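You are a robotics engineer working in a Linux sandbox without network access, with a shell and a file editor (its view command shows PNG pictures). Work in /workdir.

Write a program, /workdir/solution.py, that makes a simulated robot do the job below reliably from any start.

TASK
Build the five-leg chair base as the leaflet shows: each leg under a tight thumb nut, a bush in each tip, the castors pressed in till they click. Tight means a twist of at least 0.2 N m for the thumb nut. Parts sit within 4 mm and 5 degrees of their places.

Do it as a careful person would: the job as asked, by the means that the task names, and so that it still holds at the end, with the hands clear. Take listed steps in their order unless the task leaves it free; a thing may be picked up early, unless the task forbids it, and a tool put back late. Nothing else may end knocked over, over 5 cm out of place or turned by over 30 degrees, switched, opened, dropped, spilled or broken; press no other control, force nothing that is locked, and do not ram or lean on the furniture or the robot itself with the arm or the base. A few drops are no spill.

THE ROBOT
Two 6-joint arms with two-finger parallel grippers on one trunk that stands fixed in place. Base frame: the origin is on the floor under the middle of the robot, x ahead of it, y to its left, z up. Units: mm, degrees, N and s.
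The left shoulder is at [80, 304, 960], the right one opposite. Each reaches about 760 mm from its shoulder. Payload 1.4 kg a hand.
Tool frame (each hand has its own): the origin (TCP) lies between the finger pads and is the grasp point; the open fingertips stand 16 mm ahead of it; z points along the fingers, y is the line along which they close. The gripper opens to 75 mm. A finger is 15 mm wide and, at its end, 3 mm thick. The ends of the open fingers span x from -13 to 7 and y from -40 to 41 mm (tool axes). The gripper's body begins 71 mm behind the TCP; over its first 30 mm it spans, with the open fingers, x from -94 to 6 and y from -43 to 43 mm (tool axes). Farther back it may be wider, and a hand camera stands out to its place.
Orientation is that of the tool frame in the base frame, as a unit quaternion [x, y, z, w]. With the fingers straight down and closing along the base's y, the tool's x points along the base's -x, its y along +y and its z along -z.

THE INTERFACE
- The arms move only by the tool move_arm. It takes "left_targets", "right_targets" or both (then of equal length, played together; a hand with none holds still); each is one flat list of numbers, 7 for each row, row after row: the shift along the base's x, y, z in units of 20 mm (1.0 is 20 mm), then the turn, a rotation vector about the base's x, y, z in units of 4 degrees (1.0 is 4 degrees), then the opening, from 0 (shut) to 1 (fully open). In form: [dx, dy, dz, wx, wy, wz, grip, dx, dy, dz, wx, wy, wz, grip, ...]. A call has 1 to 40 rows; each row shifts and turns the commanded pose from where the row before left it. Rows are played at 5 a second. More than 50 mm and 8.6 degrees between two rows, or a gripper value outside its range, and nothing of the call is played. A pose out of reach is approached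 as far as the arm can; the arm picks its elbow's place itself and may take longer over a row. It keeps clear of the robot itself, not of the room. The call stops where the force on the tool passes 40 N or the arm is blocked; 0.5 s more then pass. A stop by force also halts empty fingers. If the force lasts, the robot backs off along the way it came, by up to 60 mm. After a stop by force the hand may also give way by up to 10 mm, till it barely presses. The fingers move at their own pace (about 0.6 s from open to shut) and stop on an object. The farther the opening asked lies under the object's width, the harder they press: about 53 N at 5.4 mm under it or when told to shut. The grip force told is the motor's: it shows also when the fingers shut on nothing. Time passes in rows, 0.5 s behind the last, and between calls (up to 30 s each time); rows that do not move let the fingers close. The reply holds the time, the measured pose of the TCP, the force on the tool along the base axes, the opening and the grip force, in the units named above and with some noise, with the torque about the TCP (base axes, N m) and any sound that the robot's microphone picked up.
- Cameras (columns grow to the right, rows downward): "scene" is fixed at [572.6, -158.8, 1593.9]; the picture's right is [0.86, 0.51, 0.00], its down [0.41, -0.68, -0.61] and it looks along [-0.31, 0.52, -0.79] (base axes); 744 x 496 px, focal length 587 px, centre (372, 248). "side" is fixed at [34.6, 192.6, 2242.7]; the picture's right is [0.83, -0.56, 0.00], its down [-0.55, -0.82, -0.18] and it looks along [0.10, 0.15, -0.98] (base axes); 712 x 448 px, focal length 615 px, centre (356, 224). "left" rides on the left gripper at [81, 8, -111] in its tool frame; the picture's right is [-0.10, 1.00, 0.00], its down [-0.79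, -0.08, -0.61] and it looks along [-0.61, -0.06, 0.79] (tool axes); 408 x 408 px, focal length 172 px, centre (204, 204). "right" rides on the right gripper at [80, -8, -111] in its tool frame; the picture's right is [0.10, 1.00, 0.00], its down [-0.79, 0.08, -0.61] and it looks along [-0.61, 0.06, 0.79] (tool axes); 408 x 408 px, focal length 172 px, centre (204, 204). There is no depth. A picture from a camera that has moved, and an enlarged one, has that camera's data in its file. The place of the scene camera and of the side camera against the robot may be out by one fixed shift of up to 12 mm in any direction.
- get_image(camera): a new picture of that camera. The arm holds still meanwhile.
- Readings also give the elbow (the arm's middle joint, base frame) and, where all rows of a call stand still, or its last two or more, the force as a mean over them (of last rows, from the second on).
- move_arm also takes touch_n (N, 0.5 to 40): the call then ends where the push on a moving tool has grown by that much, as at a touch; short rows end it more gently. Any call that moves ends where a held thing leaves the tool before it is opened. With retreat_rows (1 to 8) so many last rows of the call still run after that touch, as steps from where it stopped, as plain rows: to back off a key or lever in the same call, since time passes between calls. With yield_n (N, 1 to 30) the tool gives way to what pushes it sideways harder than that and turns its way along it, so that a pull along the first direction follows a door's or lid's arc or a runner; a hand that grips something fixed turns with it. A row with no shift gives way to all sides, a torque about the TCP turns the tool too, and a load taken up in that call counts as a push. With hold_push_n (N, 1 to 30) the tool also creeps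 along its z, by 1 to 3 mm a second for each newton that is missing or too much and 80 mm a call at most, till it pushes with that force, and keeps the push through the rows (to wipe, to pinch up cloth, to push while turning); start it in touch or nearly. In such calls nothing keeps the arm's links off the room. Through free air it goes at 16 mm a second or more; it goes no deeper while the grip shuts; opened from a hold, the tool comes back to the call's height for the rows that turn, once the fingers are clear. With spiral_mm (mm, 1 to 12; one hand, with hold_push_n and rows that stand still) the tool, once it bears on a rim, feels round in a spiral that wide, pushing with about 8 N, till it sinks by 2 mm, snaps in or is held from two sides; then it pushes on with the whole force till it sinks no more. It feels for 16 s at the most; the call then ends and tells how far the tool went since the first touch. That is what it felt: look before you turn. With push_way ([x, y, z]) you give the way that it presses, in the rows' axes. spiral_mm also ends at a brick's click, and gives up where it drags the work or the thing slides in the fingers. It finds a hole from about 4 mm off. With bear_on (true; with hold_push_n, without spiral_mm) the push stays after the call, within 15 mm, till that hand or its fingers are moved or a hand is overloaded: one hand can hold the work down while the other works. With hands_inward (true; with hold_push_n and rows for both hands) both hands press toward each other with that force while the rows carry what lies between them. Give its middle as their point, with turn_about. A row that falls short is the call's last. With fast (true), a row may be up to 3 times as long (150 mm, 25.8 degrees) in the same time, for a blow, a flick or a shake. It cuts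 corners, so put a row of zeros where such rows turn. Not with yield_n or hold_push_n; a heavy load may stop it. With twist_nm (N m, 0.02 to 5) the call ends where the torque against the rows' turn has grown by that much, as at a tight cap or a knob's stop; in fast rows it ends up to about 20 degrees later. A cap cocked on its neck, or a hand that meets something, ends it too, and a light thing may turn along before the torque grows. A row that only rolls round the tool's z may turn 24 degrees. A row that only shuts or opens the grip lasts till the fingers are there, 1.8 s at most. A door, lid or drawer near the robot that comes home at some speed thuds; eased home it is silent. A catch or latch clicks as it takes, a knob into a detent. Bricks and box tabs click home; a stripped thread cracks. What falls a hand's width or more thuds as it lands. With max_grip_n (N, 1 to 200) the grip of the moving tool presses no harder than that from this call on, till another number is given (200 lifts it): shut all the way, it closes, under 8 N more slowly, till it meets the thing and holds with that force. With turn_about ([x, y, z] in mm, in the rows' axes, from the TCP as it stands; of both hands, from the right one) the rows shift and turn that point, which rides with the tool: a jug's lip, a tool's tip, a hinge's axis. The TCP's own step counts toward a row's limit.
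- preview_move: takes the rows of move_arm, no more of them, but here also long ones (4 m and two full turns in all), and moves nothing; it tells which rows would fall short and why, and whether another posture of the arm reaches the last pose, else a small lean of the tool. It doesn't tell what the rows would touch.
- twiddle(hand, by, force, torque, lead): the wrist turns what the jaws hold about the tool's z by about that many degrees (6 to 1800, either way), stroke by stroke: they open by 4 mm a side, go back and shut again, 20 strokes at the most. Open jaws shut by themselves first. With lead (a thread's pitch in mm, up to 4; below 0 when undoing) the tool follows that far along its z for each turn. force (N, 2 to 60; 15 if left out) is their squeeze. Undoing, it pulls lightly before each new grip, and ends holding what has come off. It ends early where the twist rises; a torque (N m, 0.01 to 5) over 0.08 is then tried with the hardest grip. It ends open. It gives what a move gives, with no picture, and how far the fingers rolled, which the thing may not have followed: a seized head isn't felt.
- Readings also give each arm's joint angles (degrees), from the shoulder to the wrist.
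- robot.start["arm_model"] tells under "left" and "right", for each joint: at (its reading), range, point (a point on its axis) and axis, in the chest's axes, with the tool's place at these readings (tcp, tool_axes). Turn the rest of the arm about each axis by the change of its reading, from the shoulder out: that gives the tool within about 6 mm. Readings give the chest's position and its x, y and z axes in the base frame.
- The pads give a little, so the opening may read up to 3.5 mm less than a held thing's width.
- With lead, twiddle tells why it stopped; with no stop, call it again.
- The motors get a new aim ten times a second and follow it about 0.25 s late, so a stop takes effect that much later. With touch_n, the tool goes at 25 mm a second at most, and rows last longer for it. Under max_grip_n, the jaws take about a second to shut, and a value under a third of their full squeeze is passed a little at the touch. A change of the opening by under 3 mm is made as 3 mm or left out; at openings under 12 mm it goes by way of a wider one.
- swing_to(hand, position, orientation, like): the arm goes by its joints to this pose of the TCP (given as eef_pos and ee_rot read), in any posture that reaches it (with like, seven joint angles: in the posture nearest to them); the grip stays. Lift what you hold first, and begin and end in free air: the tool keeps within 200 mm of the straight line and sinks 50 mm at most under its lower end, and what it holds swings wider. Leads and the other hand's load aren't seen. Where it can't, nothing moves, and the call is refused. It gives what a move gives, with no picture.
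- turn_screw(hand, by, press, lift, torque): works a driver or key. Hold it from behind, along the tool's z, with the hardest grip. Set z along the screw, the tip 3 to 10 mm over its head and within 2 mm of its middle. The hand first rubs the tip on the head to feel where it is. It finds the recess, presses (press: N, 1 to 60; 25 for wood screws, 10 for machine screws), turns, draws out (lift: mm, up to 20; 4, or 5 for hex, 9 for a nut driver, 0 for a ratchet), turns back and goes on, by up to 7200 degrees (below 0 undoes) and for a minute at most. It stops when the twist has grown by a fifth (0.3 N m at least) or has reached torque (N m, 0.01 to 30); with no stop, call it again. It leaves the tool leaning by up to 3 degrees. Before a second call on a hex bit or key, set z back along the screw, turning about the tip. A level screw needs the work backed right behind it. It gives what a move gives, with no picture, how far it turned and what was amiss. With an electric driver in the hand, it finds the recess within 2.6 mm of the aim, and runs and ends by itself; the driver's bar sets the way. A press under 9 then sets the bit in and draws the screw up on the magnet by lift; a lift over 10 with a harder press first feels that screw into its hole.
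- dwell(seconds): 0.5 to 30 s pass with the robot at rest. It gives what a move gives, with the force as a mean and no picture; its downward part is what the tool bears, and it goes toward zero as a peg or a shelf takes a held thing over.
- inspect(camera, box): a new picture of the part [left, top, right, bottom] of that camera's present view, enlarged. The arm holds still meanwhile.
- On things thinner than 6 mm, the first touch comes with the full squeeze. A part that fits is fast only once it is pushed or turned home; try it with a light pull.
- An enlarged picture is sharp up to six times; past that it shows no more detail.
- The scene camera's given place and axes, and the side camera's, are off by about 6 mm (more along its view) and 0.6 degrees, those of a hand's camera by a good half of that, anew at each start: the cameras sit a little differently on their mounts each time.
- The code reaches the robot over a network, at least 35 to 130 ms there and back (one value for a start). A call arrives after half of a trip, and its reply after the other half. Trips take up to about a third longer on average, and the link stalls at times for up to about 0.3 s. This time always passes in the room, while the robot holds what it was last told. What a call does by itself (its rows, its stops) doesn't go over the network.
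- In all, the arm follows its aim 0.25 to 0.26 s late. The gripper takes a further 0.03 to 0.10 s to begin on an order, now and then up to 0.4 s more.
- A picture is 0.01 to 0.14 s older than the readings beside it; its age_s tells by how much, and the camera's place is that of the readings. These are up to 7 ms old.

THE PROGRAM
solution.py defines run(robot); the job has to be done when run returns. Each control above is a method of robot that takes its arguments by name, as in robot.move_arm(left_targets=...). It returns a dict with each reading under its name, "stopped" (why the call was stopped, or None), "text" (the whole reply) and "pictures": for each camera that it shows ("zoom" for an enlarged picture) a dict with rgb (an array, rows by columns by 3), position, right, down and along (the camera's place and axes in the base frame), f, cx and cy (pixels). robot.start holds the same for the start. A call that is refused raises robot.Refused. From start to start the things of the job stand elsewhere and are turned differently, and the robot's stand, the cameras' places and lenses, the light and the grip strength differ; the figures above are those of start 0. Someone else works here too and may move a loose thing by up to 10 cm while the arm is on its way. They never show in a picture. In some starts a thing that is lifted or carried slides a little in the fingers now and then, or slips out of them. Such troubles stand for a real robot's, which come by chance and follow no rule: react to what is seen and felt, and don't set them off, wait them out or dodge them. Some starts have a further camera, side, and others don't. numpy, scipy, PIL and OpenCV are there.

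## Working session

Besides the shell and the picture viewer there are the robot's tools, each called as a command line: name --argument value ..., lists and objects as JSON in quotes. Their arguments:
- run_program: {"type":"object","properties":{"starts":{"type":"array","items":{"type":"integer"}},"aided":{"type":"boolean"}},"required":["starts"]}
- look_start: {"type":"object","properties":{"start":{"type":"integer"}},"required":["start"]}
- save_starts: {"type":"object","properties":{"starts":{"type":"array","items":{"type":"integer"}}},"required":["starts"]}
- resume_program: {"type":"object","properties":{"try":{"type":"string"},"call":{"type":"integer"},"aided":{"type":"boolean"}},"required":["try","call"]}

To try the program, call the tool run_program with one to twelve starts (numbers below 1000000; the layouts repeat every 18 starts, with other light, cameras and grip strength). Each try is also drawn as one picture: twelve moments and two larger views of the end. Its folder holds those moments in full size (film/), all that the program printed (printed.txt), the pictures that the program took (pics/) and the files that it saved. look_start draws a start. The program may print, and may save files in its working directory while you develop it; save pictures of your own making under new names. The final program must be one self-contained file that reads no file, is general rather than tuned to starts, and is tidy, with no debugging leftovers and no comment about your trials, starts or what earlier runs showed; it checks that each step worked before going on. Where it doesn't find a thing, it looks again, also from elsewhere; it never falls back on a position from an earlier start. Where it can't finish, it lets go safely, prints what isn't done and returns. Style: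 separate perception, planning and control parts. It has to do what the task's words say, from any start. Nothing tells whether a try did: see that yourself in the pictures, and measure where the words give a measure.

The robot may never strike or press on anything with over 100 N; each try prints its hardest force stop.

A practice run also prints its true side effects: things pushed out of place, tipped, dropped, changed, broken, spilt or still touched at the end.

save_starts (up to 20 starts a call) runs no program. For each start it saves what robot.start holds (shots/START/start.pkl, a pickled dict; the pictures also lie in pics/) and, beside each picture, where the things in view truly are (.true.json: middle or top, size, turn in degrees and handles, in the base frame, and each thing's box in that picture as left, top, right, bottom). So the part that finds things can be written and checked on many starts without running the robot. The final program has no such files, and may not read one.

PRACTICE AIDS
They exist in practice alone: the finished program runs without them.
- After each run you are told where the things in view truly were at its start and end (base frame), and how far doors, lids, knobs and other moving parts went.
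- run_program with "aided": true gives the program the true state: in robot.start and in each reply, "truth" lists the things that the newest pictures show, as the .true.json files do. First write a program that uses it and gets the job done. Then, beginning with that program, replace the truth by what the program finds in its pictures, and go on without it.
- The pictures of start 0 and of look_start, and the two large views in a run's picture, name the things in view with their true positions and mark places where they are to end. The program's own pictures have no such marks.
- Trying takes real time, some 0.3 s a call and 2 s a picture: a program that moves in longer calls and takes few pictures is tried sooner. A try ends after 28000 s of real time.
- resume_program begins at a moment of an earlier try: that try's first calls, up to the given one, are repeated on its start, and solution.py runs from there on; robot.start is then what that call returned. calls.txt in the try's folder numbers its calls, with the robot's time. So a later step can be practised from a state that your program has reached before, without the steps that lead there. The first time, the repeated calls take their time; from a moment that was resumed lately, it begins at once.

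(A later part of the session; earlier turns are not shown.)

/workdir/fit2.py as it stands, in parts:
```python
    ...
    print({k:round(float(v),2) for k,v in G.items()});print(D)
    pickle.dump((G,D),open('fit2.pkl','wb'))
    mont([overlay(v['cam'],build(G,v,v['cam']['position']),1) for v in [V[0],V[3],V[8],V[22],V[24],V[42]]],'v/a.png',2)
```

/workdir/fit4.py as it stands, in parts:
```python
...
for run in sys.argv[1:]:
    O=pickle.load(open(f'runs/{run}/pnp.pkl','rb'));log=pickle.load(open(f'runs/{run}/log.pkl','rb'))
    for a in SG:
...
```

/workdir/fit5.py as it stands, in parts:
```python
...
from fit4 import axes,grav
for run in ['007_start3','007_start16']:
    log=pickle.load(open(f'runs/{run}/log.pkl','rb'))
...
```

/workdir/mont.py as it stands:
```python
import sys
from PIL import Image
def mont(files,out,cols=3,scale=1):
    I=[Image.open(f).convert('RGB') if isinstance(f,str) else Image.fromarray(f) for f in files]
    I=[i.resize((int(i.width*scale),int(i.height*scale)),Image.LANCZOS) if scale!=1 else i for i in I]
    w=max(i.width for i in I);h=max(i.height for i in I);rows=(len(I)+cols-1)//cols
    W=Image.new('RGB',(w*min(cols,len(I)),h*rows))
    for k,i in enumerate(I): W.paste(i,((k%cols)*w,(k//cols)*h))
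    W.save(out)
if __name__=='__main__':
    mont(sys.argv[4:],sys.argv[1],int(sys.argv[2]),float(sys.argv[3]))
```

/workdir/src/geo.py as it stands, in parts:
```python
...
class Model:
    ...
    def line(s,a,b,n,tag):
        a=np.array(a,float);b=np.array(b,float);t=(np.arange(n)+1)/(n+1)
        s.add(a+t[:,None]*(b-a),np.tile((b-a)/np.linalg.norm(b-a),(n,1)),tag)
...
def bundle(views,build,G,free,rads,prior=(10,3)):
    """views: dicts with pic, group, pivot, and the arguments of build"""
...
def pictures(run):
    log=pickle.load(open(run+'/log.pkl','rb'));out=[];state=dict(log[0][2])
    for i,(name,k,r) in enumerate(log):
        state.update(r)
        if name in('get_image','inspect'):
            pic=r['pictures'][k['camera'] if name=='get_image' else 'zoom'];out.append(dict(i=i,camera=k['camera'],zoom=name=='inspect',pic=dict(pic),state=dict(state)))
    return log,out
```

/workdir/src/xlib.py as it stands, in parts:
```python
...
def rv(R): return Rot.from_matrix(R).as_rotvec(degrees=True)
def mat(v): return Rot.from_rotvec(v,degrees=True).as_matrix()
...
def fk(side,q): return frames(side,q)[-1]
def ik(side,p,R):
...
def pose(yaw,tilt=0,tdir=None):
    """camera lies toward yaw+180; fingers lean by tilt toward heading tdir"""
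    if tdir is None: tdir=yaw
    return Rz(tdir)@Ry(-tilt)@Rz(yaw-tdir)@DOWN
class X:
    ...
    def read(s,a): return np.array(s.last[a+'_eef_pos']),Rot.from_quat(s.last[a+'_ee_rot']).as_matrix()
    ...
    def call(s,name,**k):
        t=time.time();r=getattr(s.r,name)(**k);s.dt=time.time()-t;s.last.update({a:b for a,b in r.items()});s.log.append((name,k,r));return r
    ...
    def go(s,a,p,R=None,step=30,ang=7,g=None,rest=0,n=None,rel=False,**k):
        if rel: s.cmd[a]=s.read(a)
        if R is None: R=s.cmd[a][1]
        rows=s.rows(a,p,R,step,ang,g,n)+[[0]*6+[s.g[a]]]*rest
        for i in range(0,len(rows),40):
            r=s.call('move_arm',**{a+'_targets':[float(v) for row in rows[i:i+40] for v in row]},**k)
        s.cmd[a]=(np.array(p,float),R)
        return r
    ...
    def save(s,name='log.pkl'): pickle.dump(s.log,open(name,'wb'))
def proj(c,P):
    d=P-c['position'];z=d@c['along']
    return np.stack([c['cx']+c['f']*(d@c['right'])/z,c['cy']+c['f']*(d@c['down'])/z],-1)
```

```bash
cd /workdir; cat >> src/xlib.py <<'E'
def jrows(x,a,Q):
    rows=[]
    for q in Q:
        p,R=fk(a,q);p0,R0=x.cmd[a];rows.append(list((p-p0)/20)+list(rv(R@R0.T)/4)+[x.g[a]]);x.cmd[a]=(p,R)
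    return rows
def jplay(x,a,Q,**k):
    rows=jrows(x,a,Q)
    for i in range(0,len(rows),40): r=x.call('move_arm',**{a+'_targets':[float(v) for row in rows[i:i+40] for v in row]},**k)
    return r
def jgo(x,a,q,g=None,speed=1.,rest=0):
    q0=ik(a,*x.cmd[a]);n=1
    while True:
        P=[fk(a,q0+(q-q0)*k/n) for k in range(n+1)]
        if all(np.linalg.norm(P[k+1][0]-P[k][0])<45*speed and np.linalg.norm(rv(P[k+1][1]@P[k][1].T))<8*speed for k in range(n)): break
        n+=1
    if g is not None: x.g[a]=g
    return jplay(x,a,[q0+(q-q0)*k/n for k in range(1,n+1)]+[q]*rest)
def qr(x,a): return ik(a,*x.read(a))
E
cat > exp4.py <<'E'
def run(robot):
    x=X(robot);a='left';out=open('out.txt','w');P=lambda *v:print(*v,file=out)
    q0=ik(a,np.array([430,230,880]),pose(-10));jgo(x,a,q0,rest=3)
    d=np.array([.5,1,1,1,1,1])
    for s in [0,.3,.6,.9,1.2,1.4,1.6,1.8,2,2.2,2.4,2.6,2.8,3,1,0,-.4,-.8,-1.2,-1.4,-1.6,-1.8,-2,-2.2,-2.4]:
        jplay(x,a,[q0+s*d]*2);P('step',s,qr(x,a)-q0,'lag',s*d+q0-qr(x,a),x.last[a+'_contact_force'])
    rng=np.random.default_rng(0)
    for amp,n in[(2,10),(2,20),(3,14)]:
      for k in range(5):
        q=q0+rng.uniform(-1,1,6);A=np.array([.4,1.3,1.2,1,1,1])*amp
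        jplay(x,a,[q+A*(1-i/n)*(-1)**i for i in range(n)]+[q]*2);P('dither',amp,n,qr(x,a)-q,x.read(a)[0]-fk(a,q)[0])
    for k in range(3):
        q=q0+rng.uniform(-1,1,6);A=np.array([.4,1.3,1.2,1,1,1])*2;n=12
        jplay(x,a,[q+A*(1-i//2/n)*(-1)**(i//2) for i in range(2*n)]+[q]*2);P('dither slow',qr(x,a)-q,x.read(a)[0]-fk(a,q)[0])
    for k in range(6):
        jgo(x,a,q0-4*d,rest=1);jplay(x,a,[q0-4*d+4*d*s/6 for s in range(1,7)]+[q0]*2);P('approach',qr(x,a)-q0)
    x.call('dwell',seconds=10);P('after dwell',qr(x,a)-q0)
    x.save()
E
cat src/xlib.py exp4.py > solution.py
```

```text
(no output)
```

run_program --starts '[4]'

```text
start 4: the program crashed; ended at 27 s after 27 calls; force stops 0; side effects: none; picture: runs/008_start4/film.png
truly, at the start (base frame, mm): base hub middle [490.0, 200.0, 779.0], turned -90.0 degrees; base leg middle [345.0, 544.0, 760.0], turned -90.0 degrees; castor bush middle [325.0, -110.0, 760.0], turned -90.0 degrees; base leg middle [409.0, 544.0, 760.0], turned -90.0 degrees; castor bush middle [374.0, -96.0, 760.0], turned 12.0 degrees; base leg middle [473.0, 544.0, 760.0], turned -90.0 degrees; castor bush middle [483.0, -130.0, 760.0], turned -59.0 degrees; base leg middle [537.0, 544.0, 760.0], turned -90.0 degrees; castor bush middle [548.0, -25.0, 760.0], turned 98.0 degrees; base leg middle [601.0, 544.0, 760.0], turned -90.0 degrees; castor bush middle [636.0, -29.0, 760.0], turned 71.0 degrees; thumb nut middle [325.0, -50.0, 757.0], turned -90.0 degrees; braked castor middle [340.0, -180.0, 788.0], turned 0.0 degrees; thumb nut middle [379.0, -38.0, 757.0], turned 83.0 degrees; braked castor middle [447.0, -213.0, 777.0], turned 40.0 degrees; thumb nut middle [477.0, -50.0, 757.0], turned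 -90.0 degrees
truly, at the end (base frame, mm): base hub middle [490.0, 200.0, 779.0], turned -90.0 degrees; base leg middle [345.0, 544.0, 760.0], turned -90.0 degrees; castor bush middle [325.0, -110.0, 760.0], turned -90.0 degrees; base leg middle [409.0, 544.0, 760.0], turned -90.0 degrees; castor bush middle [374.0, -96.0, 760.0], turned 12.0 degrees; base leg middle [473.0, 544.0, 760.0], turned -90.0 degrees; castor bush middle [483.0, -130.0, 760.0], turned -59.0 degrees; base leg middle [537.0, 544.0, 760.0], turned -90.0 degrees; castor bush middle [548.0, -25.0, 760.0], turned 98.0 degrees; base leg middle [601.0, 544.0, 760.0], turned -90.0 degrees; castor bush middle [636.0, -29.0, 760.0], turned 71.0 degrees; thumb nut middle [325.0, -50.0, 757.0], turned -90.0 degrees; braked castor middle [340.0, -180.0, 788.0], turned 0.0 degrees; thumb nut middle [379.0, -38.0, 757.0], turned 83.0 degrees; braked castor middle [447.0, -213.0, 777.0], turned 40.0 degrees; thumb nut middle [477.0, -50.0, 757.0], turned -90.0 degrees
Traceback (most recent call last):
  File "solution.py", line 104, in run
    jplay(x,a,[q+A*(1-i/n)*(-1)**i for i in range(n)]+[q]*2);P('dither',amp,n,qr(x,a)-q,x.read(a)[0]-fk(a,q)[0])
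    ~~~~~^^^^^^^^^^^^^^^^^^^^^^^^^^^^^^^^^^^^^^^^^^^^^^^^^^^
  File "solution.py", line 83, in jplay
    for i in range(0,len(rows),40): r=x.call('move_arm',**{a+'_targets':[float(v) for row in rows[i:i+40] for v in row]},**k)
                                      ~~~~~~^^^^^^^^^^^^^^^^^^^^^^^^^^^^^^^^^^^^^^^^^^^^^^^^^^^^^^^^^^^^^^^^^^^^^^^^^^^^^^^^^
  File "solution.py", line 45, in call
    t=time.time();r=getattr(s.r,name)(**k);s.dt=time.time()-t;s.last.update({a:b for a,b in r.items()});s.log.append((name,k,r));return r
                    ~~~~~~~~~~~~~~~~~^^^^^
Refused: row 1 steps farther than a row can; nothing moved
```

```bash
cd /workdir; cat runs/008*/out.txt
```

```text
step 0 [-0.05 -1.34  0.87  0.88  0.65  0.55] lag [ 0.05  1.34 -0.87 -0.88 -0.65 -0.55] [-8.9, 2.3, -0.2]
step 0.3 [ 0.07 -1.24  0.73  1.05  0.75  0.55] lag [ 0.08  1.54 -0.43 -0.75 -0.45 -0.25] [-6.4, 0.6, 0.4]
step 0.6 [ 0.04 -0.43  0.74  1.14  0.66  0.52] lag [ 0.26  1.03 -0.14 -0.54 -0.06  0.08] [-6.6, 2.3, -0.7]
step 0.9 [ 0.08 -0.41  0.75  1.12  0.77  0.57] lag [ 0.37  1.31  0.15 -0.22  0.13  0.33] [-4.3, 1.7, 1.9]
step 1.2 [ 0.17 -0.01  0.74  1.2   0.83  0.55] lag [0.43 1.21 0.46 0.   0.37 0.65] [-1.9, 0.7, 1.1]
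step 1.4 [0.23 0.05 0.88 1.23 0.81 0.6 ] lag [0.47 1.35 0.52 0.17 0.59 0.8 ] [0.6, -0.2, 3.2]
step 1.6 [0.22 0.07 1.14 1.1  1.13 1.07] lag [0.58 1.53 0.46 0.5  0.47 0.53] [-0.8, 0.6, 2.1]
step 1.8 [0.34 0.26 1.56 1.18 1.16 1.07] lag [0.56 1.54 0.24 0.62 0.64 0.73] [-1.1, 0.8, 2.6]
step 2 [0.44 0.51 1.76 1.21 1.22 1.18] lag [0.56 1.49 0.24 0.79 0.78 0.82] [0.4, 1.1, 2.2]
step 2.2 [0.67 0.98 1.74 1.42 1.81 1.9 ] lag [0.43 1.22 0.46 0.78 0.39 0.3 ] [-0.5, 1.7, 2.3]
step 2.4 [0.67 1.15 1.53 1.92 1.75 1.9 ] lag [0.53 1.25 0.87 0.48 0.65 0.5 ] [-0.4, 1.6, 2.2]
step 2.6 [0.87 1.55 1.78 2.12 2.1  2.02] lag [0.43 1.05 0.82 0.48 0.5  0.58] [-0.2, 1.0, 2.3]
step 2.8 [0.83 1.47 2.44 2.   2.04 1.97] lag [0.57 1.33 0.36 0.8  0.76 0.83] [0.3, 0.3, 2.2]
step 3 [1.11 1.7  2.69 2.18 2.5  2.4 ] lag [0.39 1.3  0.31 0.82 0.5  0.6 ] [-0.8, 0.8, 1.9]
step 1 [0.77 1.41 1.59 1.94 1.72 1.66] lag [-0.27 -0.41 -0.59 -0.94 -0.72 -0.66] [-4.4, -0.2, -1.5]
step 0 [0.35 1.38 0.79 0.88 0.48 0.61] lag [-0.35 -1.38 -0.79 -0.88 -0.48 -0.61] [0.4, 0.0, -3.1]
step -0.4 [ 0.14  1.38 -0.32  0.79  0.16 -0.07] lag [-0.34 -1.78 -0.08 -1.19 -0.56 -0.33] [-1.7, -0.6, -2.7]
step -0.8 [-0.12  0.75 -0.19 -0.11 -0.16 -0.33] lag [-0.28 -1.55 -0.61 -0.69 -0.64 -0.47] [-0.7, -1.0, -3.6]
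step -1.2 [-0.13  0.36 -0.21 -0.54 -0.54 -0.8 ] lag [-0.47 -1.56 -0.99 -0.66 -0.66 -0.4 ] [1.9, -1.7, -3.2]
step -1.4 [-0.41  0.01 -0.17 -1.19 -0.92 -0.95] lag [-0.29 -1.41 -1.23 -0.21 -0.48 -0.45] [0.5, -2.5, -3.0]
step -1.6 [-0.4  -0.1  -0.51 -1.22 -1.11 -1.29] lag [-0.4  -1.5  -1.09 -0.38 -0.49 -0.31] [0.2, -1.1, -3.8]
step -1.8 [-0.5  -0.26 -0.76 -1.16 -1.2  -1.28] lag [-0.4  -1.54 -1.04 -0.64 -0.6  -0.52] [0.0, -1.6, -3.6]
step -2 [-0.69 -0.46 -1.06 -1.47 -1.61 -1.78] lag [-0.31 -1.54 -0.94 -0.53 -0.39 -0.22] [0.8, -1.1, -2.6]
step -2.2 [-0.83 -0.7  -1.08 -1.58 -1.82 -1.8 ] lag [-0.27 -1.5  -1.12 -0.62 -0.38 -0.4 ] [-0.8, -1.2, -4.3]
step -2.4 [-0.88 -0.74 -1.85 -1.56 -1.89 -2.19] lag [-0.32 -1.66 -0.55 -0.84 -0.51 -0.21] [2.7, -1.4, -2.2]
```

```bash
cd /workdir; cat > exp4.py <<'E'
def run(robot):
    x=X(robot);a='left';out=open('out.txt','w');P=lambda *v:print(*v,file=out)
    q0=ik(a,np.array([430,230,880]),pose(-10));jgo(x,a,q0,rest=3)
    d=np.array([.5,1,1,1,1,1])
    rng=np.random.default_rng(0)
    for amp,n,h in[(1.6,10,1),(1.6,20,1),(1.6,10,2)]:
      for k in range(5):
        q=q0+rng.uniform(-1,1,6);A=np.array([.5,1.4,-1.1,1,1,1])*amp;jplay(x,a,[q])
        jplay(x,a,[q+A*(1-i//h/n*.8)*(-1)**(i//h) for i in range(n*h)]+[q]*2);P('dither',amp,n,h,qr(x,a)-q,x.read(a)[0]-fk(a,q)[0])
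    for n in (2,6,14):
      for k in range(5):
        jgo(x,a,q0-4*d,rest=1);jplay(x,a,[q0-4*d+4*d*s/n for s in range(1,n+1)]+[q0]*2);P('approach',n,qr(x,a)-q0,x.read(a)[0])
    x.call('dwell',seconds=10);P('after dwell',qr(x,a)-q0)
    p0=fk(a,q0)[0];R=pose(-10)
    for n in (3,8):
      for k in range(4):
        x.go(a,p0+[0,0,25],R,rest=1);x.go(a,p0,R,n=n,rest=2);P('down',n,qr(x,a)-q0,x.read(a)[0]-p0)
    x.save()
E
cat src/xlib.py exp4.py > solution.py
```

```text
(no output)
```

run_program --starts '[4]' --aided true

```text
start 4: the program ran to its end; ended at 168 s after 78 calls; force stops 0; side effects: none; picture: runs/009_start4/film.png
truly, at the start (base frame, mm): base hub middle [490.0, 200.0, 779.0], turned -90.0 degrees; base leg middle [345.0, 544.0, 760.0], turned -90.0 degrees; castor bush middle [325.0, -110.0, 760.0], turned -90.0 degrees; base leg middle [409.0, 544.0, 760.0], turned -90.0 degrees; castor bush middle [374.0, -96.0, 760.0], turned 12.0 degrees; base leg middle [473.0, 544.0, 760.0], turned -90.0 degrees; castor bush middle [483.0, -130.0, 760.0], turned -59.0 degrees; base leg middle [537.0, 544.0, 760.0], turned -90.0 degrees; castor bush middle [548.0, -25.0, 760.0], turned 98.0 degrees; base leg middle [601.0, 544.0, 760.0], turned -90.0 degrees; castor bush middle [636.0, -29.0, 760.0], turned 71.0 degrees; thumb nut middle [325.0, -50.0, 757.0], turned -90.0 degrees; braked castor middle [340.0, -180.0, 788.0], turned 0.0 degrees; thumb nut middle [379.0, -38.0, 757.0], turned 83.0 degrees; braked castor middle [447.0, -213.0, 777.0], turned 40.0 degrees; thumb nut middle [477.0, -50.0, 757.0], turned -90.0 degrees
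truly, at the end (base frame, mm): base hub middle [490.0, 200.0, 779.0], turned -90.0 degrees; base leg middle [345.0, 544.0, 760.0], turned -90.0 degrees; castor bush middle [325.0, -110.0, 760.0], turned -90.0 degrees; base leg middle [409.0, 544.0, 760.0], turned -90.0 degrees; castor bush middle [374.0, -96.0, 760.0], turned 12.0 degrees; base leg middle [473.0, 544.0, 760.0], turned -90.0 degrees; castor bush middle [483.0, -130.0, 760.0], turned -59.0 degrees; base leg middle [537.0, 544.0, 760.0], turned -90.0 degrees; castor bush middle [548.0, -25.0, 760.0], turned 98.0 degrees; base leg middle [601.0, 544.0, 760.0], turned -90.0 degrees; castor bush middle [636.0, -29.0, 760.0], turned 71.0 degrees; thumb nut middle [325.0, -50.0, 757.0], turned -90.0 degrees; braked castor middle [340.0, -180.0, 788.0], turned 0.0 degrees; thumb nut middle [379.0, -38.0, 757.0], turned 83.0 degrees; braked castor middle [447.0, -213.0, 777.0], turned 40.0 degrees; thumb nut middle [477.0, -50.0, 757.0], turned -90.0 degrees
```

```bash
cd /workdir; cat runs/009*/out.txt
```

```text
dither 1.6 10 1 [-0.09 -0.55  0.34  0.21  0.09  0.04] [-1.7   1.18  2.33]
dither 1.6 10 1 [-0.08 -0.02 -0.17 -0.01  0.06  0.11] [1.03 0.43 0.71]
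dither 1.6 10 1 [-0.18  0.93  0.15 -0.11  0.09 -0.1 ] [-1.31  1.83 -6.41]
dither 1.6 10 1 [ 0.2   0.15  0.21 -0.07  0.16 -0.26] [-1.08 -0.48 -1.75]
dither 1.6 10 1 [-0.06  0.18 -0.01 -0.12  0.14  0.13] [ 0.38  0.6  -1.18]
dither 1.6 20 1 [-0.09  0.15  0.14  0.01  0.2   0.  ] [-0.74  1.32 -1.42]
dither 1.6 20 1 [ 0.04 -0.45  0.12 -0.1  -0.   -0.07] [ 0.42 -0.28  2.26]
dither 1.6 20 1 [-0.13  0.53  0.37 -0.25  0.23 -0.06] [-1.25  1.84 -4.8 ]
dither 1.6 20 1 [ 0.12 -0.17  0.71 -0.41 -0.14 -0.04] [-1.93 -0.8  -1.77]
dither 1.6 20 1 [-0.09  0.75  0.55 -0.45  0.02  0.04] [-1.82  0.96 -6.95]
dither 1.6 10 2 [-0.1  -0.1   1.07 -0.55  0.03 -0.03] [-2.8   1.26 -3.64]
dither 1.6 10 2 [-0.03 -0.2   0.68 -0.28 -0.03  0.03] [-2.02  0.42 -1.32]
dither 1.6 10 2 [ 0.01  0.23  0.46 -0.15  0.08 -0.04] [-2.07  0.57 -3.13]
dither 1.6 10 2 [-0.08  0.05  0.17 -0.08 -0.12 -0.08] [-0.54  0.35 -0.98]
dither 1.6 10 2 [-0.05  0.08  0.5  -0.23 -0.02 -0.11] [-1.69  0.67 -2.39]
approach 2 [-0.21 -1.33 -0.06 -0.72 -0.5  -0.53] [435.1 229.4 888.1]
approach 2 [-0.35 -1.   -0.64 -0.48 -0.61 -0.66] [436.7 229.8 888.3]
approach 2 [-0.3  -1.29 -0.53 -0.32 -0.73 -0.73] [435.7 229.4 889.8]
approach 2 [-0.23 -1.59  0.12 -0.42 -0.52 -0.78] [433.3 230.  889.2]
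approach 2 [-0.02 -1.35  0.02 -0.91 -0.59 -0.34] [435.2 227.7 887.8]
approach 6 [-0.2  -1.23 -0.66 -0.47 -0.58 -0.29] [436.8 228.6 889.8]
approach 6 [-0.3  -1.5  -0.12 -0.84 -0.47 -0.5 ] [436.2 229.9 889.3]
approach 6 [-0.26 -1.33 -0.6  -0.31 -0.6  -0.69] [436.1 229.4 890.3]
approach 6 [-0.21 -1.22 -0.64 -0.61 -0.58 -0.41] [437.3 228.7 889.6]
approach 6 [-0.29 -0.92 -1.12 -0.22 -0.71 -0.49] [437.7 228.8 889.7]
approach 14 [-0.32 -1.4  -0.33 -0.61 -0.48 -0.52] [436.2 230.  889.6]
approach 14 [-0.27 -1.24 -0.75 -0.61 -0.68 -0.58] [437.9 228.8 890.1]
approach 14 [-0.3  -1.09 -0.66 -0.36 -0.49 -0.39] [436.4 229.7 889. ]
approach 14 [-0.29 -1.23 -0.49 -0.62 -0.48 -0.5 ] [436.8 229.7 889.1]
approach 14 [-0.3  -1.21 -0.39 -0.52 -0.61 -0.5 ] [435.8 229.5 888.7]
after dwell [-0.22 -1.13 -0.28 -0.48 -0.63 -0.53]
down 3 [-0.18 -1.04 -1.11  0.83 -0.57 -0.5 ] [ 3.4 -0.7 11.1]
down 3 [-0.17 -1.14 -0.8   0.73 -0.58 -0.49] [ 2.4 -0.6 10.5]
down 3 [-0.15 -1.   -1.07  0.98 -0.59 -0.36] [ 2.5 -0.9 10.8]
down 3 [ 0.02 -1.   -0.57  0.59 -0.6  -0.19] [ 1.4 -2.   8.7]
down 8 [-0.03 -0.99 -1.    0.89 -0.59 -0.23] [ 2.3 -1.8 10.4]
down 8 [ 0.04 -0.9  -1.45  1.15 -0.46 -0.17] [ 3.3 -2.1 11.7]
down 8 [ 0.06 -0.83 -1.28  1.02 -0.47 -0.15] [ 2.9 -2.2 10.5]
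down 8 [-0.04 -0.92 -1.24  1.08 -0.47 -0.14] [ 2.7 -1.5 11. ]
```

```bash
cd /workdir; cat > fit6.py <<'E'
import sys;sys.path.insert(0,'src')
from geo import *
from mont import mont
import fit2
G,D=pickle.load(open('fit2.pkl','rb'));G['Cdr']=17.
run='007_start16'
log,pics=pictures('runs/'+run);T=log[0][2]['truth'];h=np.array(T[0]['centre'])-[0,0,30]
O={o['i']:o for o in pickle.load(open(f'runs/{run}/pnp.pkl','rb'))}
p=[p for p in pics if p['i']==5][0];print(p['camera'])
V=[dict(p,hub=h,pivot=h,group='s',truth=T,d0=D['006_start16scene'])];bundle(V,fit2.build,G,[],[(3,0),(2,0)]);c=V[0]['cam']
def rect(c,o,y,sc=4):
    R=o['R']@mat([-.27,-.09,1.26]).T;P=o['p']-R@[-3,1,-.2]
    X,Z=np.meshgrid(np.arange(-140,120,1/sc),np.arange(-260,30,1/sc));u=proj(c,P+np.stack([X,X*0+y,Z],-1)@R.T).astype(np.float32)-.5
    im=cv2.remap(c['rgb'],u[...,0],u[...,1],cv2.INTER_CUBIC);im=(255*(im/255.)**.6).astype(np.uint8)
    for x in range(-140,120,20): cv2.line(im,((x+140)*sc,0),((x+140)*sc,2000),(255,255,0) if x else (255,0,0),1);cv2.putText(im,str(x),((x+140)*sc,12),0,.45,(255,0,0))
    for z in range(-260,30,20): cv2.line(im,(0,(z+260)*sc),(2000,(z+260)*sc),(255,255,0) if z else (255,0,0),1);cv2.putText(im,str(z),(0,(z+260)*sc),0,.45,(255,0,0))
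    return im
print(O[4]['R'].T@(c['position']-O[4]['p']))
a=rect(c,O[4],37.5,8)[180*8:,:160*8];b=rect(c,O[4],0,3)
mont([a[:,200:],b],'v/a.png',2)
E
python3 fit6.py
```

```text
scene
rad 3 median 0.35 1749
rad 2 median 0.34 1729
[ 107.75  625.84 -233.37]
```

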